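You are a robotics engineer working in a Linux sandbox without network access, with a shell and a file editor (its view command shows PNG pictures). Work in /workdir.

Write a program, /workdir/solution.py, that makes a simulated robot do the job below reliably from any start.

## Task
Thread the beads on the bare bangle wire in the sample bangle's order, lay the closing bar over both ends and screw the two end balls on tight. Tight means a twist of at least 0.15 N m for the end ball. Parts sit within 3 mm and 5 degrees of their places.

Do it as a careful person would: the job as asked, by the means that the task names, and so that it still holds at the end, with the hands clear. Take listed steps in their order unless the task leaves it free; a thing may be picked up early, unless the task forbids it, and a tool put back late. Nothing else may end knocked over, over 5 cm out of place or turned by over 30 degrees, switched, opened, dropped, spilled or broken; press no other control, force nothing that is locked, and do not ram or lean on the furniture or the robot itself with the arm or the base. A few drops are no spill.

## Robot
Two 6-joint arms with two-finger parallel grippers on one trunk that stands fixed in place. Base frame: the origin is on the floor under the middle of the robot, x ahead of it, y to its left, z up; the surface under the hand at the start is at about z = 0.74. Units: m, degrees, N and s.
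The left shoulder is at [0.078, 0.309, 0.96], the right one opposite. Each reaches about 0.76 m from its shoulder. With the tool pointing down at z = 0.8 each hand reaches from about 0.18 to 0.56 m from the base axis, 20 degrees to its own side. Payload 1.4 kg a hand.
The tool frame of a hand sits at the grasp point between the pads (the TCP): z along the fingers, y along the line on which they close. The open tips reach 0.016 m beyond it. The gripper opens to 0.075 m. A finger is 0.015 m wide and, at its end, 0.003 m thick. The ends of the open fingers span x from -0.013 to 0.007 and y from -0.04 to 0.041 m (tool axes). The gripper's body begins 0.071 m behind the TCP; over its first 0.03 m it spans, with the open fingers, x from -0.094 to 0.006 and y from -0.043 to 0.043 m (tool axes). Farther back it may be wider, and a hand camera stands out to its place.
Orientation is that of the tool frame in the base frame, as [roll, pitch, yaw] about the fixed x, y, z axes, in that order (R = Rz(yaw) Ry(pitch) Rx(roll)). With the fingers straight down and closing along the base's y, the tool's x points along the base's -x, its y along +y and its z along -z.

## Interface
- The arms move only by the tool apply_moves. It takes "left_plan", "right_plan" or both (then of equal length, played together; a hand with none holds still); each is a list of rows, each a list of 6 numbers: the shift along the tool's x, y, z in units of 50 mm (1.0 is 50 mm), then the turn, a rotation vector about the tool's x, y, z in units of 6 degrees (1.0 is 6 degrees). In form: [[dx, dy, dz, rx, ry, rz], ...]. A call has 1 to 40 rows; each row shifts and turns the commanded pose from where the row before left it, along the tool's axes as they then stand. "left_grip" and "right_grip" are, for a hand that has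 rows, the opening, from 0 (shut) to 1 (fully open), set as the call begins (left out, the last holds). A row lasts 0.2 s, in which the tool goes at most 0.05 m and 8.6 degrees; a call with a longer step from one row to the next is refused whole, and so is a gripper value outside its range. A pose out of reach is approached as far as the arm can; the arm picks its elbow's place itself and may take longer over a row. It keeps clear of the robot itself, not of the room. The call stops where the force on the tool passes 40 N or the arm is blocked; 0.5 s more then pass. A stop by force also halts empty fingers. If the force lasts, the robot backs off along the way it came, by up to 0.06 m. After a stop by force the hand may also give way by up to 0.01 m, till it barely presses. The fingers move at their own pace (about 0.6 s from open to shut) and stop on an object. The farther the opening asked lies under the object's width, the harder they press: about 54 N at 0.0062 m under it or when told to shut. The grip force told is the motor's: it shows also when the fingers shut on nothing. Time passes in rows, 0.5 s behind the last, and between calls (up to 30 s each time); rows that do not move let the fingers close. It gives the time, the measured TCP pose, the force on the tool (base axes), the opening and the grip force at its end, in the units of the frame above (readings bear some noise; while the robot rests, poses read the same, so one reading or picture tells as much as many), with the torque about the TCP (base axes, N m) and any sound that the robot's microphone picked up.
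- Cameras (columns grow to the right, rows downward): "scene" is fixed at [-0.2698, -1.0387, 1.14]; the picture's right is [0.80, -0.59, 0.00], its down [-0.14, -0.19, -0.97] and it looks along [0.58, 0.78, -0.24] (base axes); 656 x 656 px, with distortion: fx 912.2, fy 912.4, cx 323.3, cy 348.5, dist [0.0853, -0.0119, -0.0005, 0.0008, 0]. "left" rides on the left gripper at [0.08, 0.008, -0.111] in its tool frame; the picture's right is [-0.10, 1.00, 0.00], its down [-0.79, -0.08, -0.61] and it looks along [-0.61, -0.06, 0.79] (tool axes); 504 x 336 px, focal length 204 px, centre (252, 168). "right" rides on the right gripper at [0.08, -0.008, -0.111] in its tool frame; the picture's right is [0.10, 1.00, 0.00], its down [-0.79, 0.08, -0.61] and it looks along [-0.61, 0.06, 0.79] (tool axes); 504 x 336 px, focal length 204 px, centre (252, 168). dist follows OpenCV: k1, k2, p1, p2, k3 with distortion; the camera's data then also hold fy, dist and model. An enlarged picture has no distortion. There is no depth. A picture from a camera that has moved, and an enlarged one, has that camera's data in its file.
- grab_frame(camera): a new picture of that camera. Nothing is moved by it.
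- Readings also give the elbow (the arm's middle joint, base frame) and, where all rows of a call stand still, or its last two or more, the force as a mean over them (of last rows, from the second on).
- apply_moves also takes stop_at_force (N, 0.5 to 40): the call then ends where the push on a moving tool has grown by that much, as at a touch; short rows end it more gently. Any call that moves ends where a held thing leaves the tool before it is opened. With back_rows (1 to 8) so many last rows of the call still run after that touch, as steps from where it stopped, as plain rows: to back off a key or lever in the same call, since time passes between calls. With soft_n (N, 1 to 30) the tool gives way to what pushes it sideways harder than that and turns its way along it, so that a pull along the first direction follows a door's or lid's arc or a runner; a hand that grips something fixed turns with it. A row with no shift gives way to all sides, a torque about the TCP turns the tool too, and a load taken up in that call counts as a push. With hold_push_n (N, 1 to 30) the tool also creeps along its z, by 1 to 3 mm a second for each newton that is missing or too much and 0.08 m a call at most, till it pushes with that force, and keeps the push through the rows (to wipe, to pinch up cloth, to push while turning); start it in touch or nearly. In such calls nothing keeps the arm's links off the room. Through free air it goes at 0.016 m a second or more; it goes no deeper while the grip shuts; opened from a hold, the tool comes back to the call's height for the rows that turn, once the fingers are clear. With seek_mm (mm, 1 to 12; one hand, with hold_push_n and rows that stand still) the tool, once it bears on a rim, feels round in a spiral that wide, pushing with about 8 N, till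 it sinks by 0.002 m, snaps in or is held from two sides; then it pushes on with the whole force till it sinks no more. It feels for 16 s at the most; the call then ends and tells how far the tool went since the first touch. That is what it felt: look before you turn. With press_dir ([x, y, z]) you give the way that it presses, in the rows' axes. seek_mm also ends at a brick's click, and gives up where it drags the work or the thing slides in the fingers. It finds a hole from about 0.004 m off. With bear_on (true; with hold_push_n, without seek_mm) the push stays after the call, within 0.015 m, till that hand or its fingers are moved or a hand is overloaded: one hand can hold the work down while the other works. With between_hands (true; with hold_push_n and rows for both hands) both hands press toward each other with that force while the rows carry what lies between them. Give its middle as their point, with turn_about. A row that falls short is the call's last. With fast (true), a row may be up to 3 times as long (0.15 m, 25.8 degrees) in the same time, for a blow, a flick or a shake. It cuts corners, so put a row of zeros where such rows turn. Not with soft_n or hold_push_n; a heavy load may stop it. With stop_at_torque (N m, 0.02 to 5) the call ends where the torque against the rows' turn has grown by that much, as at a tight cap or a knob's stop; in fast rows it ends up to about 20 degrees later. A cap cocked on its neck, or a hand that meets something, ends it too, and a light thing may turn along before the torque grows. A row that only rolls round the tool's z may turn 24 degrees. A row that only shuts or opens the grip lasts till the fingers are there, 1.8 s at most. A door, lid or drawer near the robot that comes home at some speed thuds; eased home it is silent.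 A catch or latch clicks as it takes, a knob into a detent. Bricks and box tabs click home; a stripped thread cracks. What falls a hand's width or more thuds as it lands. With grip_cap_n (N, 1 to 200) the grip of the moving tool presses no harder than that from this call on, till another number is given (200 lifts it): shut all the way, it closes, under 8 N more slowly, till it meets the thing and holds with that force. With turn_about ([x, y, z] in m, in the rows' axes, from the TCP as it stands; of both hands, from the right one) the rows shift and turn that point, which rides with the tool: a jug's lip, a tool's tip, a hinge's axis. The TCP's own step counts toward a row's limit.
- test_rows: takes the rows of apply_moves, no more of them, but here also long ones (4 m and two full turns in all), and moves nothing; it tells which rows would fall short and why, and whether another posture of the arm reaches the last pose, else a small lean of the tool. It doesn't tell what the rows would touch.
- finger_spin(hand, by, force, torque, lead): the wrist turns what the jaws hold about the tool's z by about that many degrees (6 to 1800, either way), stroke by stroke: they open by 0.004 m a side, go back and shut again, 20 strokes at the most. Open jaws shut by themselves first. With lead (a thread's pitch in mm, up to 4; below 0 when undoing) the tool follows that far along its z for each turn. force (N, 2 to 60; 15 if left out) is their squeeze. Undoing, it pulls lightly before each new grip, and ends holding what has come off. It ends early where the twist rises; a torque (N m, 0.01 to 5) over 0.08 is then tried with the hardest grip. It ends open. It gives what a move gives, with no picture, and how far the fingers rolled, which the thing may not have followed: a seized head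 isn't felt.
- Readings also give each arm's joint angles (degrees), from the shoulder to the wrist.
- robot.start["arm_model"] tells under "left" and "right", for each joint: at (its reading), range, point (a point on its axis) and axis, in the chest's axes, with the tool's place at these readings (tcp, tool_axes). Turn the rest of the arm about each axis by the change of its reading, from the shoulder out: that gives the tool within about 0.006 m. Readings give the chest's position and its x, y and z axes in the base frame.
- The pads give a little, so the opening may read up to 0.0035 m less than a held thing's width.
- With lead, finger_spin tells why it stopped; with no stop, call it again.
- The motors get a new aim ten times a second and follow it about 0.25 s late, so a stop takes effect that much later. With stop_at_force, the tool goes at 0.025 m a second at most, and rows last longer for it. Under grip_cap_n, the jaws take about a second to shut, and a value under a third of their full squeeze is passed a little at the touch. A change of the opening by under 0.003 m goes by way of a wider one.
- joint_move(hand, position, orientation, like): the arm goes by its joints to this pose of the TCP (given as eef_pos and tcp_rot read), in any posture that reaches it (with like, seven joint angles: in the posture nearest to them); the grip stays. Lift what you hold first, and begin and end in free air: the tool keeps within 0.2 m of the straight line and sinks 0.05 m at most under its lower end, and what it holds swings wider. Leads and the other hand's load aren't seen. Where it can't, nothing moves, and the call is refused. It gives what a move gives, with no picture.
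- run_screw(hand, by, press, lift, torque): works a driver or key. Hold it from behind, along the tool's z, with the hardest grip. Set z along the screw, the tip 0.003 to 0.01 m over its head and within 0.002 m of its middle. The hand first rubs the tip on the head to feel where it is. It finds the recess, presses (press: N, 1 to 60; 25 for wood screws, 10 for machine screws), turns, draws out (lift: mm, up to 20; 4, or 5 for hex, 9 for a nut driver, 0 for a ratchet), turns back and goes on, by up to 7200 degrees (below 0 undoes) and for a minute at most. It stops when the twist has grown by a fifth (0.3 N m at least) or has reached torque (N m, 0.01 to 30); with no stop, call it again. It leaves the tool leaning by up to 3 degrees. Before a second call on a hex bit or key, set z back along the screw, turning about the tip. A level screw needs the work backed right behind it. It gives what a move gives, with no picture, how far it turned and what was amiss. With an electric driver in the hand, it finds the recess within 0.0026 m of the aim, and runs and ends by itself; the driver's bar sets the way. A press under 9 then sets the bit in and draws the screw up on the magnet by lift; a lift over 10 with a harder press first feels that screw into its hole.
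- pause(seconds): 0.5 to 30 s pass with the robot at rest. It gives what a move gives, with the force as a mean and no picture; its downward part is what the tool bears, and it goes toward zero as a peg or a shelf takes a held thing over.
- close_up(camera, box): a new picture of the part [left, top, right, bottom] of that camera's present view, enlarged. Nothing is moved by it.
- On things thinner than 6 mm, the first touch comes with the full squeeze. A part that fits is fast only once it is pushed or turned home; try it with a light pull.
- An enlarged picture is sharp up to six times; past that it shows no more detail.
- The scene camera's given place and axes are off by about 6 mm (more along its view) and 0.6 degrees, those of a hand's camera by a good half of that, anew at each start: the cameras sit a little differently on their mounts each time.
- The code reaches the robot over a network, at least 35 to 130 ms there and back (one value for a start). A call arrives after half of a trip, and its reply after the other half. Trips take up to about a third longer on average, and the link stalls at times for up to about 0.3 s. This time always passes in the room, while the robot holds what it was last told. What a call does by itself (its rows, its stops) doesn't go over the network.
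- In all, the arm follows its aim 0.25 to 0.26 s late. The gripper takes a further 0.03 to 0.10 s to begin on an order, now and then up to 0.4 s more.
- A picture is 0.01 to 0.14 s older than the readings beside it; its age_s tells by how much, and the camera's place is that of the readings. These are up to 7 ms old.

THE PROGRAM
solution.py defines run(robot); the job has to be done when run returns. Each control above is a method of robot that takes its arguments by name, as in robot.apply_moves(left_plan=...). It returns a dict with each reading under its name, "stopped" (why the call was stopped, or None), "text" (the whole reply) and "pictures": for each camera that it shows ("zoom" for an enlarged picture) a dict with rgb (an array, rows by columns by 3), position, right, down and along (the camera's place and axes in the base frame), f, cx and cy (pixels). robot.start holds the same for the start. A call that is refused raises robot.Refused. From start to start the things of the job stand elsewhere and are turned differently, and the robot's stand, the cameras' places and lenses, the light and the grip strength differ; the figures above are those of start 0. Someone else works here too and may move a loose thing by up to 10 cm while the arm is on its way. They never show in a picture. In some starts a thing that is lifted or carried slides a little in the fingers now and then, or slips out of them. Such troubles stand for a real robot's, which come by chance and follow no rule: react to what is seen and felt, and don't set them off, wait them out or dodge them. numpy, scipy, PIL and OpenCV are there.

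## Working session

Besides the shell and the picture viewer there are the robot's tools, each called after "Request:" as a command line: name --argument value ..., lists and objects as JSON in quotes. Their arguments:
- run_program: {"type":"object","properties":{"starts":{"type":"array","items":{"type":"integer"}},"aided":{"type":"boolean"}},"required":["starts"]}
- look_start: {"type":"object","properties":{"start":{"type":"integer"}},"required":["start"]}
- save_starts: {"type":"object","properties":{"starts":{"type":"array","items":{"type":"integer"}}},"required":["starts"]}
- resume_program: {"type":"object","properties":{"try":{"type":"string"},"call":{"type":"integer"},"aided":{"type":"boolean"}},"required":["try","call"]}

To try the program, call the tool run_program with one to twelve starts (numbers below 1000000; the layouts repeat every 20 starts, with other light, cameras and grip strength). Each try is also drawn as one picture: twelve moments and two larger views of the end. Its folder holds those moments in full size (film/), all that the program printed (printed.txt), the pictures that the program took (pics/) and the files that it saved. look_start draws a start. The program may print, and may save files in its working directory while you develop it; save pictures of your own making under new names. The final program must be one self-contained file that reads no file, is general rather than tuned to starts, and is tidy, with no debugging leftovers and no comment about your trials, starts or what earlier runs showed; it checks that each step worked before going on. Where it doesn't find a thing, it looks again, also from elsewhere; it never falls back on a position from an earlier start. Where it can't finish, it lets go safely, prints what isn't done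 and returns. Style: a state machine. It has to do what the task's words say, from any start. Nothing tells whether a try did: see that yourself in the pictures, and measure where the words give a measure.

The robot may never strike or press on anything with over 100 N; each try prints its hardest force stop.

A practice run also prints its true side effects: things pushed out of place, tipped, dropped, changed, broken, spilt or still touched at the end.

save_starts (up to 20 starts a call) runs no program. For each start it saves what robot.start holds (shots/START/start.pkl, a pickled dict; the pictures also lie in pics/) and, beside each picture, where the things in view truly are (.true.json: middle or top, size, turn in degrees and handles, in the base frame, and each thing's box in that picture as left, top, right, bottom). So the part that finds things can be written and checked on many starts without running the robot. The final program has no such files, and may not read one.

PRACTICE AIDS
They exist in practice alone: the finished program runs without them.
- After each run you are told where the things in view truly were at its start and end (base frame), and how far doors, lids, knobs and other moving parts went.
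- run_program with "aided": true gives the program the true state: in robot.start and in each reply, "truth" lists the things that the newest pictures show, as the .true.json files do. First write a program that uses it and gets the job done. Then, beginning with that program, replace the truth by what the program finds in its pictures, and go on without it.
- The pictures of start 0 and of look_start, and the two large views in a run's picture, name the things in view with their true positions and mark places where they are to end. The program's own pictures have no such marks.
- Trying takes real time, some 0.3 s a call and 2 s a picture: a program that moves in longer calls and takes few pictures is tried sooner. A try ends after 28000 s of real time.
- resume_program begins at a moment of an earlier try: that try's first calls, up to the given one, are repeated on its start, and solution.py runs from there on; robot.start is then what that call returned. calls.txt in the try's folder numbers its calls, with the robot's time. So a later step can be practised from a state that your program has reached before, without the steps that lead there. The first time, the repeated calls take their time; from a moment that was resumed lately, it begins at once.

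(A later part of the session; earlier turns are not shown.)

```bash
cd /workdir && ls && wc -l src/*.py && cat src/00_base.py src/10_kin.py
```

```text
an1.py
an10.py
an11.py
an12.py
an13.py
an14.py
an15.py
an16.py
an17.py
an18.py
an19.py
an2.py
an20.py
an21.py
an22.py
an23.py
an24.py
an25.py
an26.py
an27.py
an3.py
an4.py
an5.py
an6.py
an7.py
an8.py
an9.py
build.py
core.py
dev.py
exp.py
exp_old.py
exp_screw.py
kin.py
lg.py
mont.py
pics
runs
shots
show.py
solution.py
src
start0
tmp
vis.py
   91 src/00_base.py
  101 src/10_kin.py
   96 src/20_view.py
   99 src/30_round.py
  160 src/35_shape.py
  109 src/40_calib.py
  136 src/45_layout.py
  104 src/50_arm.py
   31 src/60_survey.py
  927 total
"""Make a bangle like the sample: thread the beads, lay the closing bar, screw on the end balls."""
import itertools
from dataclasses import dataclass, field

import cv2
import numpy as np
from scipy.optimize import least_squares
from scipy.spatial.transform import Rotation

# Sizes of the parts and of the work place (m).
TABLE_Z = 0.74
BOARD_HEIGHT = 0.007
RADIUS = 0.008
BEAD_HEIGHT = 0.012
BALL_HEIGHT = 0.015
WIRE_RADIUS = 0.002
WIRE_SPAN = 0.072
WIRE_TOP_Z = TABLE_Z + 0.127
BAR_SIZE = np.array([0.092, 0.016, 0.005])
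BAR_REST_Z = TABLE_Z + 0.0185
CLEAR_Z = TABLE_Z + 0.215
UP = np.array([0.0, 0.0, 1.0])


class Trouble(Exception):
    """A step did not work out."""


# ---------------------------------------------------------------- geometry

def unit(v):
    v = np.asarray(v, float)
    return v / np.linalg.norm(v, axis=-1, keepdims=True)


def norm(v):
    return np.linalg.norm(v, axis=-1)


def turn(vector):
    return Rotation.from_rotvec(vector).as_matrix()


def turn_vector(matrix):
    return Rotation.from_matrix(matrix).as_rotvec()


def pose(rotation, position):
    out = np.eye(4)
    out[:3, :3], out[:3, 3] = rotation, position
    return out


def shifted(frame, shift):
    return pose(frame[:3, :3], frame[:3, 3] + shift)


def place(frame, points):
    """Points given in a frame, in the axes that the frame is given in."""
    return np.asarray(points) @ frame[:3, :3].T + frame[:3, 3]


def local(frame, points):
    return (np.asarray(points) - frame[:3, 3]) @ frame[:3, :3]


def tool_rotation(yaw, pitch, roll=0.0):
    """Fingers straight down, then swung out by pitch toward the heading yaw (degrees)."""
    return Rotation.from_euler('ZYZ', [yaw, 180 - pitch, roll], degrees=True).as_matrix()


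def pose_with(rotation, tool_point, position):
    """The tool pose that puts a point of the tool at a position."""
    return pose(rotation, np.asarray(position) - rotation @ tool_point)


def heading(v):
    return float(np.degrees(np.arctan2(v[1], v[0])))


def level(degrees):
    a = np.radians(degrees)
    return np.stack([np.cos(a), np.sin(a), np.zeros_like(a)], -1)


def wrap(degrees, period=360.0):
    return (degrees + period / 2) % period - period / 2


def circle(n):
    return level(np.arange(n) * 360.0 / n)[:, :2]
# ---------------------------------------------------------------- arms

JOINTS = [0, 1, 3, 4, 5, 6]
HAND_MASS_POINT = np.array([-0.0445, 0.0, -0.12])


class Chain:
    """Kinematics of one arm, and how the true hand and camera lie off the readings.

    errors: joint offsets (6), sag of the three pitch joints (3), shift of the arm's foot (3),
    turn (3) and shift (3) of the camera on its mount.
    """
    USUAL_ERRORS = np.r_[np.zeros(6), np.radians([0.5, 0.5, 2.0]), np.zeros(9)]
    ERROR_SCALE = np.r_[np.radians([0.5, 0.6, 0.6, 3, 3, 3]), np.radians([0.7, 1, 2]), 0.015, 0.008, 0.01,
                        np.radians([0.3] * 3), 0.004, 0.004, 0.008]

    def __init__(self, start, side):
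        model, chest = start['arm_model'][side], np.array(start['chest position'])
        self.side = side
        self.zero = np.radians(model['at'])[JOINTS]
        self.limits = np.radians(model['range'])[JOINTS]
        self.points = np.array(model['point'])[JOINTS] + chest
        self.axes = unit(np.array(model['axis'])[JOINTS])
        self.tool = pose(Rotation.from_matrix(np.transpose(model['tool_axes'])).as_matrix(), model['tcp'] + chest)
        self.foot = self.points[0]
        self.given_mount = np.linalg.inv(self.read_pose(start)) @ camera_pose(start['pictures'][side])
        self.errors = self.USUAL_ERRORS.copy()
        self.table_tone = np.zeros(3)

    def read_pose(self, reading):
        rotation = Rotation.from_euler('xyz', reading[self.side + '_tcp_rot'], degrees=True)
        return pose(rotation.as_matrix(), reading[self.side + '_eef_pos'])

    def read_joints(self, reading):
        seed = np.radians(reading[self.side + '_joint angles'])[JOINTS]
        return self.invert(self.read_pose(reading), seed, self.nominal, self.limits + [-0.05, 0.05])[0]

    def links(self, q):
        """The tool pose, and each joint's axis and a point on it."""
        frame, axes, points = np.eye(4), np.empty((6, 3)), np.empty((6, 3))
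        for i, rotation in enumerate(turn(self.axes * (q - self.zero)[:, None])):
            axes[i], points[i] = frame[:3, :3] @ self.axes[i], place(frame, self.points[i])
            frame = frame @ pose(rotation, self.points[i] - rotation @ self.points[i])
        return frame @ self.tool, axes, points

    def nominal(self, q):
        return self.links(q)[0]

    def jacobian(self, q, tool_point=(0.0, 0.0, 0.0)):
        tool, axes, points = self.links(q)
        return np.vstack([np.cross(axes, place(tool, tool_point) - points).T, axes.T])

    def true(self, q):
        bent = q + self.errors[:6]
        bent[1:4] -= self.errors[6:9] * (self.jacobian(q, HAND_MASS_POINT)[2, 1:4] + [0.35, 0.25, 0.05])
        tool = self.nominal(bent)
        return shifted(tool, self.offset(tool[:3, 3]))

    def offset(self, point):
        """The shift of the whole arm, and that the hand travels a little less far than it is read to."""
        return self.errors[9:12] - [0.007, 0.014, 0] * (point - [0.4, self.foot[1] / 2, 0])

    @property
    def mount(self):
        return self.given_mount @ pose(turn(self.errors[12:15]), self.errors[15:18])

    def bearing(self, point):
        return heading(point - self.foot)

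    def solve(self, goal, seed, spare=0.004):
        """Joint angles for a true tool pose. The elbow keeps some reach to spare, as a straight arm is unsteady."""
        upper, lower = np.diff(self.points[1:4], axis=0)
        spare += max(self.offset(goal[:3, 3]) @ level(self.bearing(goal[:3, 3])), 0)
        limits = self.limits + [0.03, -0.03]
        limits[2, 0] = (self.zero[2] - np.arccos(unit(upper) @ unit(lower))
                        + 2 * np.arccos(1 - spare / (norm(upper) + norm(lower))))
        return self.invert(goal, seed, self.true, limits)

    def reaches(self, goal, spare=0.01):
        return self.solve(goal, self.zero, spare)[1] < 3e-4

    def invert(self, goal, q, forward, limits):
        """Joint angles for a tool pose, and by how much they miss it."""
        weights = np.array([1, 1, 1, 0.2, 0.2, 0.2])
        for _ in range(25):
            now = forward(q)
            miss = weights * np.r_[goal[:3, 3] - now[:3, 3], turn_vector(goal[:3, :3] @ now[:3, :3].T)]
            jac = weights[:, None] * self.jacobian(q)
            for _ in range(2):
                step = np.linalg.solve(jac.T @ jac + 2e-5 * np.eye(6), jac.T @ miss)
                jac[:, np.clip(q + step, *limits.T) == q] = 0
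            if np.abs(step).max() < 1e-5:
                break
            q = np.clip(q + step * min(1.0, 0.4 / np.abs(step).max()), *limits.T)
        return q, norm(miss)


def finger_corners(opening, side):
    """The corners of one finger (tool axes)."""
    outline = [(0.007, 0.016, 0.003), (-0.006, 0.016, 0.003), (-0.075, -0.06, 0.0055), (0.007, -0.06, 0.0055)]
    return np.array([[x, side * (opening / 2 + t), z] for x, z, thick in outline for t in (0, thick)])
```

```bash
cd /workdir && cat src/20_view.py src/30_round.py src/35_shape.py
```

```text
# ---------------------------------------------------------------- pictures

OPPONENT_COLOURS = np.float32([[1 / 3, 1 / 3, 1 / 3], [0.8, -0.8, 0], [-0.4, -0.4, 0.8]])


def camera_pose(picture):
    axes = np.transpose([picture['right'], picture['down'], picture['along']])
    return pose(Rotation.from_matrix(axes).as_matrix(), picture['position'])


class View:
    """A picture with its pinhole camera."""

    def __init__(self, rgb, focal, centre, frame):
        self.rgb, self.focal, self.centre, self.frame = rgb, focal, np.asarray(centre, float), frame

    @property
    def eye(self):
        return self.frame[:3, 3]

    @property
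    def matrix(self):
        return np.array([[self.focal, 0, self.centre[0]], [0, self.focal, self.centre[1]], [0, 0, 1]])

    def project(self, points):
        p = local(self.frame, points)
        return self.centre + self.focal * p[..., :2] / np.maximum(p[..., 2:], 1e-4)

    def ray(self, pixels):
        xy = (np.asarray(pixels, float) - self.centre) / self.focal
        return unit(np.concatenate([xy, np.ones_like(xy[..., :1])], -1)) @ self.frame[:3, :3].T

    def on_level(self, pixels, z):
        return meet_level(self.eye, self.ray(pixels), z)

    def pixels(self, step=1):
        rows, columns = self.rgb.shape[:2]
        return np.stack(np.meshgrid(np.arange(0.0, columns, step), np.arange(0.0, rows, step)), -1)

    def shows(self, points, margin=0.0):
        pixels = self.project(points)
        return np.all((pixels >= margin) & (pixels <= np.array(self.rgb.shape[1::-1]) - 1 - margin), -1)

    def covered(self, bodies, margin):
        """The mask of convex bodies, each given by its corners, with a margin in pixels."""
        mask = np.zeros(self.rgb.shape[:2], np.uint8)
        for corners in bodies:
            hull = cv2.convexHull(np.clip(self.project(corners), -2e4, 2e4).astype(np.int32))
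            cv2.polylines(cv2.fillConvexPoly(mask, hull, 1), [hull], True, 1, 2 * margin)
        return mask

    def facing(self, point, pixel_size, half):
        """The part round a point, as an upright camera aimed at it would see it: balls are circles there."""
        along = unit(point - self.eye)
        right = unit(np.cross(along, UP + [1e-3, 0, 0]))
        frame = pose(np.transpose([right, np.cross(along, right), along]), self.eye)
        out = View(None, norm(point - self.eye) / pixel_size, [half, half], frame)
        shrink = self.focal / out.focal
        source = cv2.GaussianBlur(self.rgb, (0, 0), 0.45 * shrink) if shrink > 1.3 else self.rgb
        warp = self.matrix @ self.frame[:3, :3].T @ frame[:3, :3] @ np.linalg.inv(out.matrix)
        out.rgb = cv2.warpPerspective(source, warp, (2 * half + 1,) * 2, borderMode=cv2.BORDER_REPLICATE,
                                      flags=cv2.INTER_CUBIC | cv2.WARP_INVERSE_MAP)
        return out


class HandView(View):
    """A picture of a hand's camera, which keeps the joint angles it was taken at."""

    def __init__(self, picture, chain, joints):
        super().__init__(picture['rgb'], picture['f'], [picture['cx'] - 0.5, picture['cy'] - 0.5], None)
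        self.chain, self.joints = chain, joints
        self.put(chain.true(joints))

    def put(self, tool):
        self.tool, self.frame = tool, tool @ self.chain.mount

    @property
    def table_tone(self):
        return self.chain.table_tone


def meet_level(eye, rays, z):
    return eye + rays * (z - eye[..., 2:]) / np.minimum(rays[..., 2:], -1e-3)


def sample(image, pixels):
    pixels = np.asarray(pixels, np.float32)
    flat = pixels.reshape(-1, pixels.shape[-2], 2)
    out = cv2.remap(image, flat[..., 0], flat[..., 1], cv2.INTER_LINEAR, borderMode=cv2.BORDER_REPLICATE)
    return out.reshape(pixels.shape[:-1] + image.shape[2:])


def tones(rgb, blur=0.7):
    """Lightness, redness and blueness on a log scale, where exposure and colour cast are mere offsets."""
    logs = np.log(cv2.GaussianBlur(rgb.astype(np.float32), (0, 0), blur) + 12)
    return cv2.transform(logs, OPPONENT_COLOURS * np.float32([[1], [2.5], [2.5]]))
# ---------------------------------------------------------------- beads and balls in pictures

# Redness and blueness of each kind of round part against the table's.
PALETTE = {'white': (-0.06, 0.19), 'teal': (-1.84, 1.09), 'pink': (1.12, 0.24), 'yellow': (0.27, -2.13),
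           'purple': (0.64, 1.44), 'red': (2.31, -0.69), 'orange': (1.31, -1.86), 'blue': (-1.12, 2.04),
           'ball': (0.28, -1.32)}


@dataclass(eq=False)
class Sighting:
    """A round thing in one picture."""
    view: View
    ray: np.ndarray
    distance: float
    roundness: float
    kind: str
    free: float

    def at(self, z=TABLE_Z + RADIUS):
        return meet_level(self.view.eye, self.view.frame[:3, :3] @ self.ray, z)


def colour_of(tone):
    """The palette's name for a tone that is given against the table's, or None."""
    misses = {name: norm(tone[1:] - np.array(hue)) / (0.13 + 0.3 * norm(hue)) for name, hue in PALETTE.items()}
    name = min(misses, key=misses.get)
    return name if misses[name] < 1 else None


def kind_of(inside):
    """The kind of round part with these tones. A gold ball gleams, a yellow bead does not."""
    tone = np.median(inside, 0)
    name = colour_of(tone)
    if name in ('yellow', 'ball'):
        gleam = inside[inside[:, 0] >= np.percentile(inside[:, 0], 98.5)].mean(0) - tone
        return 'ball' if gleam[0] + 0.5 * (tone[2] + 1.7) > 0.42 else 'yellow'
    return None if name == 'white' and tone[0] < -0.8 else name


def is_ground(tone):
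    """Whether tones, given against the table's, are those of the table or of a beading board."""
    return (np.abs(tone[..., 1]) < 0.25) & (np.abs(tone[..., 2]) < 0.62) & (tone[..., 0] > -1.25)


def round_spots(view, floor=0.12):
    """Places on the table where a bead-sized disc stands out from all that is round it."""
    middle = view.on_level(np.array(view.rgb.shape[1::-1]) / 2, TABLE_Z)
    size = RADIUS * view.focal / norm(middle - view.eye)
    step = max(2, int(size / 6))
    pixels = view.pixels(step)
    points = view.on_level(pixels, TABLE_Z + RADIUS)
    rays = unit(points - view.eye)
    across = unit(np.cross(rays, view.frame[:3, 1]))
    a, b = (view.project(points + RADIUS * e) - pixels for e in (across, np.cross(rays, across)))
    image = tones(view.rgb, max(0.8, size / 12))
    steps = [norm(sample(image, pixels + 0.7 * (a * c + b * s)) - sample(image, pixels + 1.25 * (a * c + b * s)))
             for c, s in circle(20)]
    score = np.sort(steps, 0)[2:9].mean(0)
    score[(points[..., 0] < 0.13) | (points[..., 0] > 0.92) | (np.abs(points[..., 1]) > 0.75)] = 0
    peaks = (score > floor) & (score == cv2.dilate(score, np.ones((7, 7), np.uint8)))
    return sorted(zip(score[peaks], points[peaks]), key=lambda spot: -spot[0])


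def fit_round(view, point):
    """Fit the outline of the bead-sized ball that lies about at a point."""
    radius = 32.0
    patch = view.facing(point, RADIUS / radius, 60)
    image = tones(patch.rgb, max(1.0, 0.5 * patch.focal / view.focal))
    spokes = circle(72)
    centre = patch.centre.copy()
    design = np.c_[spokes, np.ones(len(spokes))]
    for reach in (9, 4):
        radii = radius + np.arange(-reach, reach + 0.1, 0.5)
        along = centre + spokes[:, None] * radii[:, None]
        best = norm(sample(image, along + spokes[:, None]) - sample(image, along - spokes[:, None])).argmax(1)
        edge, found = centre + spokes * radii[best, None], (best > 0) & (best < len(radii) - 1)
        for scale in (4, 2, 1.5, 1, 1, 1):
            miss = norm(edge - centre) - radius
            weight = found / (1 + (miss / scale) ** 2) + 1e-6
            step = np.linalg.lstsq(design * weight[:, None], miss * weight, rcond=None)[0]
            centre, radius = centre + step[:2], radius + step[2]
    inside = image[norm(patch.pixels() - np.clip(centre, 30, 90)) < 26] - view.table_tone
    ring = sample(image, centre + 46 * spokes) - view.table_tone
    return Sighting(view, patch.ray(centre) @ view.frame[:3, :3], RADIUS * patch.focal / max(radius, 1.0),
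                    np.mean(found & (np.abs(miss) < 2)), kind_of(inside), np.mean(is_ground(ring)))


def sight_round_parts(view):
    """The beads and balls that a picture shows on the table."""
    out = []
    for contrast, point in round_spots(view):
        size = RADIUS * view.focal / local(view.frame, point)[2]
        if size < 4.2 or not view.shows(point, 1.2 * size) or any(norm(s.at() - point) < 0.01 for s in out):
            continue
        seen = fit_round(view, point)
        if (seen.kind and seen.roundness > 0.42 and seen.free > 0.6 and (seen.kind == 'white' or contrast > 0.5)
                and 0.8 < seen.distance / norm(point - view.eye) < 1.35):
            out.append(seen)
    return out
# ---------------------------------------------------------------- exact shapes in close pictures

@dataclass(eq=False)
class Shape:
    """Points on the edges of a body, each with its direction and the normals of the two faces that meet there."""
    points: np.ndarray
    tangents: np.ndarray
    normals: np.ndarray
    sharp: np.ndarray

    @classmethod
    def of(cls, edges):
        columns = [np.broadcast_arrays(points, tangent, first, second, sharp) for points, tangent, first, second, sharp
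                   in edges]
        points, tangents, first, second, sharp = (np.concatenate(c) for c in zip(*columns))
        return cls(points, unit(tangents), np.stack([first, second], 1), sharp[:, 0])

    def seen_from(self, eye):
        front = np.einsum('nij,nj->ni', self.normals, eye - self.points) > 0
        return np.where(self.sharp, front.any(1), front[:, 0] != front[:, 1])


def rim(radius, centre, normal):
    """The edge of an upright hole."""
    out = level(np.arange(0, 360, 10))
    return centre + radius * out, np.cross(UP, out), normal, normal, True


def lathe(profile, sharp):
    """The edges of a turned body. The profile gives radius and height in mm, from the bottom up."""
    out = level(np.arange(0, 360, 6))
    before, after = (level(np.arange(0, 360, 6) + half) for half in (-3, 3))
    profile = np.array(profile) / 1000
    runs = np.diff(profile, axis=0)
    edges = []
    for i, ((r, h), (dr, dh)) in enumerate(zip(profile, runs)):
        if i:
            below = runs[i - 1, 1] * out - runs[i - 1, 0] * UP
            edges.append((r * out + h * UP, np.cross(UP, out), below, dh * out - dr * UP, i in sharp))
        count = round(dh / (0.09 * profile[:, 0].max()))
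        for t in (np.arange(count) + 0.5) / max(count, 1):
            edges.append(((r + t * dr) * out + (h + t * dh) * UP, dr * out + dh * UP,
                          dh * before - dr * UP, dh * after - dr * UP, False))
    return edges


def cuboid(size):
    edges = []
    for along, first, second in (np.roll(np.eye(3), k, 0) for k in range(3)):
        steps = np.arange(0.001, size @ along, 0.0015 if size @ along > 0.03 else 0.0007)[:, None] - size @ along / 2
        for a, b in itertools.product((first, -first), (second, -second)):
            edges.append(((a + b) * size / 2 + steps * along, along, a, b, True))
    return edges


BEAD = Shape.of(lathe([(0, -6), (6.08, -6), (7.35, -4), (7.85, -1.7), (7.85, 1.7), (7.35, 4), (6.08, 6), (0, 6)], (1, 6))
                + [rim(0.00345, side * 0.006 * UP, side * UP) for side in (-1, 1)])
BALL = Shape.of(lathe([(0, -7.5), (5.58, -7.5), (7.3, -5.1), (7.95, -2), (7.95, 1.75), (6.8, 5.3), (4.15, 7.5),
                       (0, 7.5)], (1,)) + [rim(0.003, -0.0075 * UP, -UP)])
BAR_HOLES = np.outer([-0.5, 0.5], [WIRE_SPAN, 0, 0])
BAR = Shape.of(cuboid(BAR_SIZE) + [rim(0.0032, hole + UP * BAR_SIZE / 2, UP) for hole in BAR_HOLES])
WIRE_END = Shape.of(lathe([(1.97, -12), (1.97, -5.9), (1.95, -0.8), (0.7, 0), (0, 0)], (1,)))


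@dataclass(eq=False)
class Fit:
    """Where one picture shows a body, and the share of its edges that the picture bears out."""
    frame: np.ndarray
    support: float
    view: View

    @property
    def position(self):
        return self.frame[:3, 3]

    @property
    def axis(self):
        return self.frame[:3, 2]


class Edges:
    """The edges that a picture shows round a point."""

    def __init__(self, view, point, reach, pixel_size=0.0001, in_front=()):
        self.view, self.pixel_size = view, pixel_size
        self.patch = view.facing(point, pixel_size, int(reach / pixel_size))
        self.hidden = self.patch.covered(in_front, int(0.001 / pixel_size))
        blur = max(1.2, 0.7 * self.patch.focal / view.focal)
        light = (self.patch.rgb / np.float32(255)) ** 2.2
        image = cv2.transform(cv2.GaussianBlur(light, (0, 0), blur), OPPONENT_COLOURS)
        self.faint = 0.027 * (cv2.blur(image[..., 0], (15, 15)) + 0.01)
        self.slopes = [cv2.Sobel(image, -1, *order, scale=1 / 8) for order in ((1, 0), (0, 1))]
        self.maps = None

    def outline(self, shape, frame):
        """The visible edge points of a body: in space, in the patch, and their normals in the patch."""
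        seen = shape.seen_from(local(frame, self.view.eye))
        points, tangents = place(frame, shape.points[seen]), shape.tangents[seen] @ frame[:3, :3].T
        free = sample(self.hidden, self.patch.project(points)) == 0
        points, tangents = points[free], tangents[free]
        pixels = self.patch.project(points)
        along = unit(self.patch.project(points + 1e-5 * tangents) - pixels + 1e-12)
        return points, pixels, along[:, ::-1] * [1, -1]

    @staticmethod
    def strength(across, along, faint):
        return np.maximum(across - along, 0) / (across + faint)

    def search(self, shape, frame, reach):
        """The body shifted across the line of sight to where its outline matches best, and the match."""
        if self.maps is None:
            gx, gy = self.slopes
            slopes = [norm(gx * c + gy * s) for c, s in np.float32(circle(24)[:12])]
            strengths = [self.strength(slopes[k], slopes[k - 6], self.faint) for k in range(12)]
            self.maps = [cv2.blur(cv2.dilate(s, None, iterations=2), (3, 3)) for s in strengths]
        _, pixels, normals = self.outline(shape, frame)
        span = int(reach / self.pixel_size)
        score = np.zeros((2 * span + 1,) * 2, np.float32)
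        bins = np.round(np.arctan2(normals[:, 1], normals[:, 0]) * 12 / np.pi).astype(int) % 12
        for (u, v), k in zip(np.clip(np.round(pixels).astype(int), span, len(self.maps[0]) - span - 1), bins):
            score += self.maps[k][v - span:v + span + 1, u - span:u + span + 1]
        _, best, _, where = cv2.minMaxLoc(score)
        scale = norm(frame[:3, 3] - self.view.eye) / self.patch.focal
        return shifted(frame, self.patch.frame[:3, :2] @ (np.array(where) - span) * scale), best / max(len(bins), 1)

    def misses(self, shape, frame, reach):
        """How far, in pixels, the picture's edges lie off the outline, how clear they are, and the derivatives."""
        points, pixels, normals = self.outline(shape, frame)
        if len(points) < 8:
            return np.zeros(1), np.zeros(1), np.zeros((1, 6))
        offsets = np.arange(-reach, reach + 0.1, 0.25)
        gx, gy = (sample(s, pixels[:, None] + normals[:, None] * offsets[:, None]) for s in self.slopes)
        c, s = normals.T[..., None, None]
        across, along = cv2.blur(norm(gx * c + gy * s), (5, 1)), norm(gy * c - gx * s)
        rows, best = np.arange(len(points)), across.argmax(1)
        clear = self.strength(across[rows, best], along[rows, best], sample(self.faint, pixels))
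        clear *= (best > 0) & (best < len(offsets) - 1)
        pull = normals @ self.patch.frame[:3, :2].T
        sight = (points - self.view.eye) / local(self.patch.frame, points)[:, 2:]
        pull = pull - np.sum(pull * sight, 1, keepdims=True) * self.patch.frame[:3, 2]
        pull *= self.patch.focal / local(self.patch.frame, points)[:, 2:]
        return offsets[best], clear, np.c_[pull, np.cross(points - frame[:3, 3], pull)]

    def fit(self, shape, frame, depth=0.01, tilt=0.01, spin=0.01):
        """Move the body till its outline lies on the picture's edges. The rest says how far off it may be."""
        sight, axis, moved = unit(frame[:3, 3] - self.view.eye), frame[:3, 2], np.zeros(6)
        prior = np.diag([1e4] * 3 + [np.radians(tilt) ** -2] * 3)
        prior[:3, :3] += np.outer(sight, sight) / depth ** 2
        prior[3:, 3:] += np.outer(axis, axis) * (np.radians(spin) ** -2 - np.radians(tilt) ** -2)
        for reach, scale in ((7, 4), (6, 3), (4, 2), (3, 1.2), (3, 0.8), (3, 0.8)):
            miss, clear, slope = self.misses(shape, frame, reach)
            weighted = slope.T * clear / (1 + (miss / scale) ** 2)
            step = np.linalg.solve(weighted @ slope + prior, weighted @ miss - prior @ moved)
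            frame, moved = pose(turn(step[3:]) @ frame[:3, :3], frame[:3, 3] + step[:3]), moved + step
        return Fit(frame, float(np.mean((clear > 0.25) & (np.abs(miss) < 1.3))), self.view)

    def find(self, shape, frames, reach, keep=1, **leeway):
        """The best fit that comes of several guesses, each of which may be off by the reach."""
        found = sorted((self.search(shape, frame, reach) for frame in frames), key=lambda f: -f[1])
        return max((self.fit(shape, frame, **leeway) for frame, _ in found[:keep]), key=lambda f: f.support)
```

```bash
cd /workdir && cat src/40_calib.py src/45_layout.py src/50_arm.py src/60_survey.py
```

```text
# ---------------------------------------------------------------- calibration

def fingertips(opening):
    """The points of the two fingers that stand out farthest in the hand's picture (tool axes)."""
    return np.array([[0.0065, side * (opening / 2 + 0.0017), 0.015] for side in (-1, 1)])


def measure_table_tone(views):
    found = []
    for view in views:
        points = view.on_level(view.pixels(4), TABLE_Z)
        image = tones(view.rgb)[::4, ::4][(np.abs(points[..., 0] - 0.52) < 0.28) & (np.abs(points[..., 1]) < 0.45)]
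        if len(image) > 100:
            found.append(np.median(image[image[:, 0] >= np.median(image[:, 0])], 0))
    return np.median(found, 0)


def sight_fingertip(views, tip):
    """The ray to a fingertip in the camera's axes. It is what stays dark in all pictures."""
    mount = views[0].chain.given_mount
    in_tool = [View(v.rgb, v.focal, v.centre, mount) for v in views]
    patches = [v.facing(tip, 0.0001, 130) for v in in_tool if v.shows(tip, 15)]
    grey = np.percentile([p.rgb.max(2) for p in patches], 75, axis=0)
    dark = grey < (np.percentile(grey, 1) + np.percentile(grey, 70)) / 2
    _, labels, stats, _ = cv2.connectedComponentsWithStats(dark.astype(np.uint8))
    rows, columns = np.nonzero(labels == 1 + stats[1:, cv2.CC_STAT_AREA].argmax())
    return patches[0].ray([columns[rows < rows.min() + 12].mean(), rows.min()]) @ mount[:3, :3]


def group_sightings(sightings, gate):
    """Sightings of one and the same thing, the nearest first."""
    groups = []
    for seen in sorted(sightings, key=lambda s: s.distance):
        def miss(group):
            point = local(seen.view.frame, group[0].at())
            return norm(np.cross(point, seen.ray))
        same = min((g for g in groups if g[0].kind == seen.kind), key=miss, default=None)
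        if same and miss(same) < gate:
            same.append(seen)
        else:
            groups.append([seen])
    return groups


def rest_height(group):
    """Height of a round part's middle, by whether the table or a grey board shows round it."""
    view, point = group[0].view, group[0].at()
    ring = np.c_[point[:2] + 0.012 * circle(36), np.full(36, TABLE_Z + 0.004)]
    ring = ring[norm(np.cross(ring - point, unit(point - view.eye))) > 1.25 * RADIUS]
    on_board = np.mean(sample(tones(view.rgb), view.project(ring))[:, 2] - view.table_tone[2] > 0.2) > 0.2
    return TABLE_Z + on_board * BOARD_HEIGHT + (BALL_HEIGHT if group[0].kind == 'ball' else BEAD_HEIGHT) / 2


def calibrate(views, sightings, opening):
    """Fit both arms' errors so that all pictures agree on where the beads and the fingertips are."""
    chains = list(dict.fromkeys(v.chain for v in views))
    tips = fingertips(opening)
    tip_rays = [np.array([sight_fingertip([v for v in views if v.chain is c], t) for t in tips]) for c in chains]
    stations = {}
    for view in views:
        stations.setdefault((view.chain, view.joints.tobytes()), []).append(view)
    central = [min((v for v in views if v.chain is c), key=lambda v: norm(v.eye[:2] - [0.35, 0])) for c in chains]
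    size = len(chains) * len(Chain.ERROR_SCALE)

    def apply(x):
        for chain, part in zip(chains, np.split(x[:size], len(chains))):
            chain.errors = Chain.USUAL_ERRORS + part * Chain.ERROR_SCALE
        for same in stations.values():
            tool = same[0].chain.true(same[0].joints)
            for each in same:
                each.put(tool)
        tip_miss = [unit(local(c.mount, tips)) - rays for c, rays in zip(chains, tip_rays)]
        off_reading = [(v.tool - v.chain.nominal(v.joints))[:3, 3] / [0.003, 0.007, 0.006] for v in central]
        return np.r_[x[:size], np.ravel(tip_miss) / 0.0007, np.ravel(off_reading)]

    def softened(miss):
        length = norm(miss)[:, None] + 1e-9
        return (miss / length * np.sqrt(4 * np.log1p(length ** 2 / 4))).ravel()

    clear = [s for s in sightings if s.kind != 'white' and s.roundness > 0.6 and s.free > 0.9]
    x = np.zeros(size)
    for gate in (0.09, 0.04, 0.02):
        apply(x)
        points = np.array([s.at() for s in clear])
        pairs = np.array([(i, j) for i, j in itertools.combinations(range(len(clear)), 2)
                          if clear[i].kind == clear[j].kind and norm(points[i] - points[j]) < gate])
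        if len(pairs) < 20:
            raise Trouble('too few beads are in sight to check the cameras by')

        def pair_misses(y):
            prior = apply(y)
            at = np.array([s.at() for s in clear])
            return np.r_[prior, softened((at[pairs[:, 0]] - at[pairs[:, 1]]) / (gate / 8))]
        x = least_squares(pair_misses, x, max_nfev=8).x

    apply(x)
    groups = [g for g in group_sightings([s for s in sightings if s.roundness > 0.55 and s.free > 0.9], 0.009)
              if len(g) > 1]
    marks = np.array([g[0].at(rest_height(g)) for g in groups])
    seen = [s for g in groups for s in g]
    index = np.repeat(np.arange(len(groups)), [len(g) for g in groups])
    rays = np.array([s.ray for s in seen])

    def ray_misses(y):
        prior, moves = apply(y), y[size:].reshape(-1, 3) / 1000
        frames = np.array([s.view.frame for s in seen])
        expected = np.einsum('ni,nij->nj', (marks + moves)[index] - frames[:, :3, 3], frames[:, :3, :3])
        return np.r_[prior, softened((unit(expected) - rays) / 0.0015), softened(moves[:, 2:] / 0.0005)]
    apply(least_squares(ray_misses, np.r_[x, np.zeros(marks.size)], max_nfev=12).x)
# ---------------------------------------------------------------- the things on the table

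STAND_RADIUS = 0.05
STAND_TOP_Z = TABLE_Z + 0.012
BOARD_SIZE = np.array([0.22, 0.17])
# Middles of the beads on one side of a bangle, from the charm up: to the side and above the charm's middle.
BEAD_PLACES = np.array([(18.5, 6), (29, 14), (35, 25.5), (36, 38), (36, 50), (36, 62)]) / 1000
SAMPLE_CHARM_Z = TABLE_Z + 0.07


@dataclass(eq=False)
class Block:
    """An upright box with round corners, which the hands keep clear of."""
    middle: np.ndarray
    top: float
    size: tuple = (0.0, 0.0)
    yaw: float = 0.0
    radius: float = 0.0

    def beside(self, points):
        axes = level(np.array([self.yaw, self.yaw + 90]))
        out = np.abs((points - self.middle) @ axes.T) - np.divide(self.size, 2)
        return norm(np.maximum(out, 0)) + np.minimum(out.max(-1), 0) - self.radius

    def gap(self, points):
        return np.maximum(self.beside(points), points[..., 2] - self.top)


class TopView:
    """The table from above, put together from the hands' pictures."""
    CELL = 0.002

    def __init__(self, views, opening):
        self.views = views
        self.tones = [tones(v.rgb) - np.float32(v.table_tone) for v in views]
        self.open = [1 - v.covered([place(v.tool, finger_corners(opening, s)) for s in (-1, 1)], 8) for v in views]

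    def patches(self, test, z, share=0.6, smooth=3):
        """The patches on a level whose tones pass a test in most pictures, the largest first."""
        grid = np.stack(np.meshgrid(np.arange(0.16, 0.92, self.CELL), np.arange(-0.8, 0.8, self.CELL), z), -1)[:, :, 0]
        passed, shown = np.zeros((2,) + grid.shape[:2])
        for view, image, free in zip(self.views, self.tones, self.open):
            pixels = view.project(grid)
            weight = sample(free, pixels) * view.shows(grid)
            passed += weight * sample(test(image).astype(np.float32), pixels)
            shown += weight
        mask = (passed > share * shown + 1e-3).astype(np.uint8)
        for operation in (cv2.MORPH_CLOSE, cv2.MORPH_OPEN):
            mask = cv2.morphologyEx(mask, operation, cv2.getStructuringElement(cv2.MORPH_ELLIPSE, (smooth, smooth)))
        outlines = cv2.findContours(mask, cv2.RETR_EXTERNAL, cv2.CHAIN_APPROX_SIMPLE)[0]
        blocks = []
        for outline in sorted(outlines, key=cv2.contourArea, reverse=True):
            middle, size, yaw = cv2.minAreaRect(grid[outline[:, 0, 1], outline[:, 0, 0], :2].astype(np.float32))
            blocks.append(Block(np.r_[middle, z], z, (max(size), min(size)), wrap(yaw + 90 * (size[1] > size[0]), 180)))
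        return blocks

    def stand(self):
        for patch in self.patches(lambda t: (t[..., 1] < -0.8) & (np.abs(t[..., 2] - 0.6) < 0.7), STAND_TOP_Z, smooth=13):
            if np.abs(np.array(patch.size) - 2 * STAND_RADIUS).max() < 0.014 and abs(patch.middle[1]) < 0.35:
                return Block(patch.middle, STAND_TOP_Z, radius=STAND_RADIUS)
        return None

    def boards(self):
        patches = self.patches(lambda t: (t[..., 0] < -0.15) & (norm(t[..., 1:] - [-0.05, 0.42]) < 0.2),
                               TABLE_Z + BOARD_HEIGHT, 0.5, 11)
        return [Block(p.middle, p.top, BOARD_SIZE, p.yaw) for p in patches
                if np.abs(p.size - BOARD_SIZE + 0.018).max() < 0.02]

    def cups(self):
        patches = self.patches(lambda t: norm(t[..., 1:]) > 0.7, TABLE_Z + 0.04, 0.8, 15)
        return [Block(p.middle, TABLE_Z + 0.11, (p.size[0] - p.size[1], 0), p.yaw, p.size[1] / 2) for p in patches
                if 0.04 < p.size[1] < 0.16 and abs(p.middle[1]) > 0.35]

    def bar(self):
        best = None
        for patch in self.patches(lambda t: (t[..., 2] < -0.55) | (t[..., 0] < -1.1), BAR_REST_Z, 0.5, 5):
            shown = [v for v in self.views if v.shows(patch.middle, 40)]
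            if shown and 0.05 < patch.size[0] < 0.135 and patch.size[1] < 0.05:
                view = min(shown, key=lambda v: norm(v.eye - patch.middle))
                fit = find_bar(view, patch.middle, patch.yaw + np.arange(-15, 16, 3), 0.025, 0.0005)
                best = max(best or fit, fit, key=lambda f: f.support)
        return best.frame if best and best.support > 0.45 else None

    def sample_bangle(self):
        """The sample's frame (x toward its back board) and the colours on its two sides, from the charm up."""
        def spots(pairs):
            return np.array([[0, side * y, z] for side in (1, -1) for y, z in pairs])
        beads = spots(BEAD_PLACES)
        signs = [(spots([(0, 0)]), lambda t: t[..., 1] > 0.7),
                 (spots([(0.01, 0.0705), (0.025, 0.0705), (0.036, 0.08)]), lambda t: t[..., 2] < -0.6),
                 (spots([(0.005, 0.028), (0.018, 0.033), (0.021, 0.043), (0.021, 0.053)]), is_charcoal),
                 (beads, lambda t: ~is_charcoal(t))]
        hearts = [p.middle for p in self.patches(signs[0][1], SAMPLE_CHARM_Z, 0.3, 1) if p.size[0] < 0.03]
        if not hearts:
            return None
        masks = [[cv2.GaussianBlur(test(image) * np.float32(free), (0, 0), 1.8) for _, test in signs]
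                 for image, free in zip(self.tones, self.open)]

        def match(i, frames):
            points = [np.einsum('fij,nj->fni', frames[:, :3, :3], p) + frames[:, None, :3, 3] for p, _ in signs]
            return np.prod([(sample(m, self.views[i].project(p)) * self.views[i].shows(p)).mean(1) + 0.05
                            for m, p in zip(masks[i], points)], 0)

        def best(frames, indices):
            scores = sum(match(i, np.array(frames)) for i in indices)
            return frames[scores.argmax()], scores.max()

        steps = np.arange(-0.006, 0.0061, 0.002)
        turns = turn(np.outer(np.radians(np.arange(-70, 71, 5)), UP))
        every = range(len(self.views))
        frame, _ = best([pose(r, heart) for heart in hearts for r in turns], every)
        frame, _ = best([pose(r, frame[:3, 3] + [x, y, 0]) for x in steps for y in steps for r in turns], every)
        readings = []
        for i, view in enumerate(self.views):
            exact, score = best([frame @ pose(np.eye(3), [0, y, z]) for y in steps / 1.5 for z in steps / 1.5], [i])
            pixels = view.project(place(exact, beads))
            if score > 0.1 and sample(self.open[i], pixels).all():
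                readings.append(sample(self.tones[i], pixels))
        colours = [colour_of(tone) for tone in np.median(readings, 0)] if readings else [None]
        if not all(colours):
            return None
        colours = ['yellow' if c == 'ball' else c for c in colours]
        return frame, [colours[:len(BEAD_PLACES)], colours[len(BEAD_PLACES):]]


def is_charcoal(tone):
    return (tone[..., 0] < -0.65) & (norm(tone[..., 1:] - [0, 0.25]) < 0.5)


def find_bar(view, middle, yaws, reach, pixel_size):
    """Fit the closing bar, which lies flat near a place with one of these headings."""
    edges = Edges(view, middle, reach + 0.056, pixel_size)
    frame, _ = max((edges.search(BAR, pose(turn(np.radians(yaw) * UP), middle), reach) for yaw in yaws),
                   key=lambda found: found[1])
    frame[:3, 3] = meet_level(view.eye, frame[:3, 3] - view.eye, middle[2])
    return edges.fit(BAR, frame, depth=0.005, spin=5)
# ---------------------------------------------------------------- moving

FULL_OPENING = 0.075
GRIP_POINT = np.array([0.0025, 0.0, 0.0125])


class Arm(Chain):
    """One arm. Its soft joints stop short of their aim, so each is aimed past its goal."""
    SLACK = np.radians([0.17, 0.45, 0.27, 0.32, 0.22, 0.2])
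    STIFFNESS = np.array([100, 130, 130, 30, 25, 15])

    def __init__(self, robot, side, shared):
        super().__init__(robot.start, side)
        self.robot, self.shared = robot, shared
        self.sign = 1 if side == 'left' else -1
        self.aim = self.read_pose(robot.start)
        self.bias, self.doubt = np.zeros(6), 6.0
        self.picture = robot.start['pictures'][side]
        self.opening = FULL_OPENING
        self._joints = (None, None)

    @property
    def reading(self):
        return self.shared['reading']

    @property
    def joints(self):
        if self._joints[0] is not self.reading:
            self._joints = (self.reading, self.read_joints(self.reading))
        return self._joints[1]

    @property
    def here(self):
        return self.true(self.joints)

    @property
    def width(self):
        return self.reading[self.side + '_width']

    def send(self, aims, opening=None, step=0.03, swing=7.0, rest=0, **options):
        """Move the commanded pose along straight lines through the aims. Returns why it stopped early, or None."""
        rows, start = [], self.aim
        for end in aims:
            twist, shift = turn_vector(start[:3, :3].T @ end[:3, :3]), end[:3, 3] - start[:3, 3]
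            count = int(np.ceil(max(norm(shift) / step, np.degrees(norm(twist)) / swing, 1)))
            for i in range(count):
                axes = start[:3, :3] @ turn(twist * i / count)
                rows.append((np.r_[shift @ axes / 0.05, np.degrees(twist) / 6] / count).tolist())
            start = end
        rows += [[0.0] * 6] * rest
        if opening is not None:
            options[self.side + '_grip'], self.opening = opening / FULL_OPENING, opening
        for first in range(0, len(rows), 40):
            self.shared['reading'] = self.robot.apply_moves(**{self.side + '_plan': rows[first:first + 40]}, **options)
            if self.reading['stopped']:
                self.aim = self.read_pose(self.reading)
                return self.reading['stopped']
        self.aim = start
        return None

    def move(self, *goals, free=True, press=0.0, **options):
        """Bring the true tool through the goals. In free air, what it misses the last one by corrects the bias."""
        aims, q = [], self.joints
        first = q
        for goal in goals:
            before, q = q, self.solve(goal, q)[0]
            way = np.clip((q - before) / np.radians(0.12), -1, 1)
            strain = -press * self.jacobian(q, GRIP_POINT)[2] / self.STIFFNESS
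            aims.append(self.nominal(q + way * self.SLACK + strain - self.bias))
        stopped = self.send(aims, **options)
        self.doubt = min(self.doubt + 0.15 + (np.abs(q - first).max() / 0.15) ** 2, 6.0)
        if free and not stopped:
            miss = self.joints - q
            self.doubt += 6.0 * (np.abs(miss).max() > np.radians(0.8))
            self.doubt /= 1 + self.doubt
            self.bias += self.doubt * miss
        return stopped

    def settle(self, goal, within, tries=5):
        """Move to a pose in free air till the tool rests that near it sideways."""
        for _ in range(tries):
            self.move(goal, step=0.006)
            miss = place(self.here, GRIP_POINT) - place(goal, GRIP_POINT)
            if norm(miss * [1, 1, 0.6]) < within:
                break

    def nudge(self, shift, **options):
        return self.move(shifted(self.here, shift), **options)

    def grip(self, opening, **options):
        return self.send([], opening, rest=4, **options)

    def look(self, box):
        picture = self.robot.close_up(camera=self.side, box=[float(b) for b in box])['pictures']['zoom']
        return HandView(picture, self, self.joints)

    def look_at(self, points, margin=0.015):
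        """A picture, as much enlarged as is of use, of some points with a margin round them."""
        view, points = HandView(self.picture, self, self.joints), np.reshape(points, (-1, 3))
        size, pixels = np.array(view.rgb.shape[1::-1]), view.project(points)
        border = margin * view.focal / local(view.frame, points)[:, 2].min()
        half = size * np.clip(((np.ptp(pixels, axis=0) + 2 * border) / size).max(), 1 / 6, 1) / 2
        middle = np.clip((pixels.min(0) + pixels.max(0)) / 2, half, size - half)
        return self.look(np.r_[middle - half, middle + half])
SURVEY = [(0, -5, (0.30, 0.30, 1.00)), (0, 8, (0.46, 0.30, 0.98)), (0, 25, (0.53, 0.30, 0.98)),
          (-30, 22, (0.46, 0.08, 1.00)), (-25, 52, (0.42, 0.14, 1.00)), (-25, 35, (0.36, 0.14, 1.00)),
          (-45, 0, (0.31, 0.08, 1.00))]


def park_pose(arm):
    return pose(tool_rotation(0, 10), [0.32, arm.sign * 0.34, 0.99])


def survey_views(arms):
    views = []
    for arm in arms:
        arm.move(park_pose(arm), opening=FULL_OPENING)
    for arm in arms:
        for yaw, pitch, position in SURVEY:
            arm.move(pose(tool_rotation(arm.sign * yaw, pitch), np.multiply(position, [1, arm.sign, 1])), rest=1)
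            views += [arm.look(box) for box in ([0, 0, 270, 180], [234, 0, 504, 180])]
        arm.table_tone = measure_table_tone([v for v in views if v.chain is arm])
        arm.move(park_pose(arm))
    return views


def view_pose(arm, point, yaw, elevations=(60, 72, 50, 40, 33)):
    """A pose above all things from which the hand's camera sees a point clear of the fingers, or None."""
    for elevation in elevations:
        rotation = tool_rotation(yaw, 72 - elevation)
        eye, sight = rotation @ arm.mount[:3, 3], tool_rotation(yaw, 90 - elevation)[:, 2]
        goal = pose(rotation, point - eye + sight * (CLEAR_Z + eye[2] - point[2]) / sight[2])
        if arm.reaches(goal):
            return goal
    return None
```

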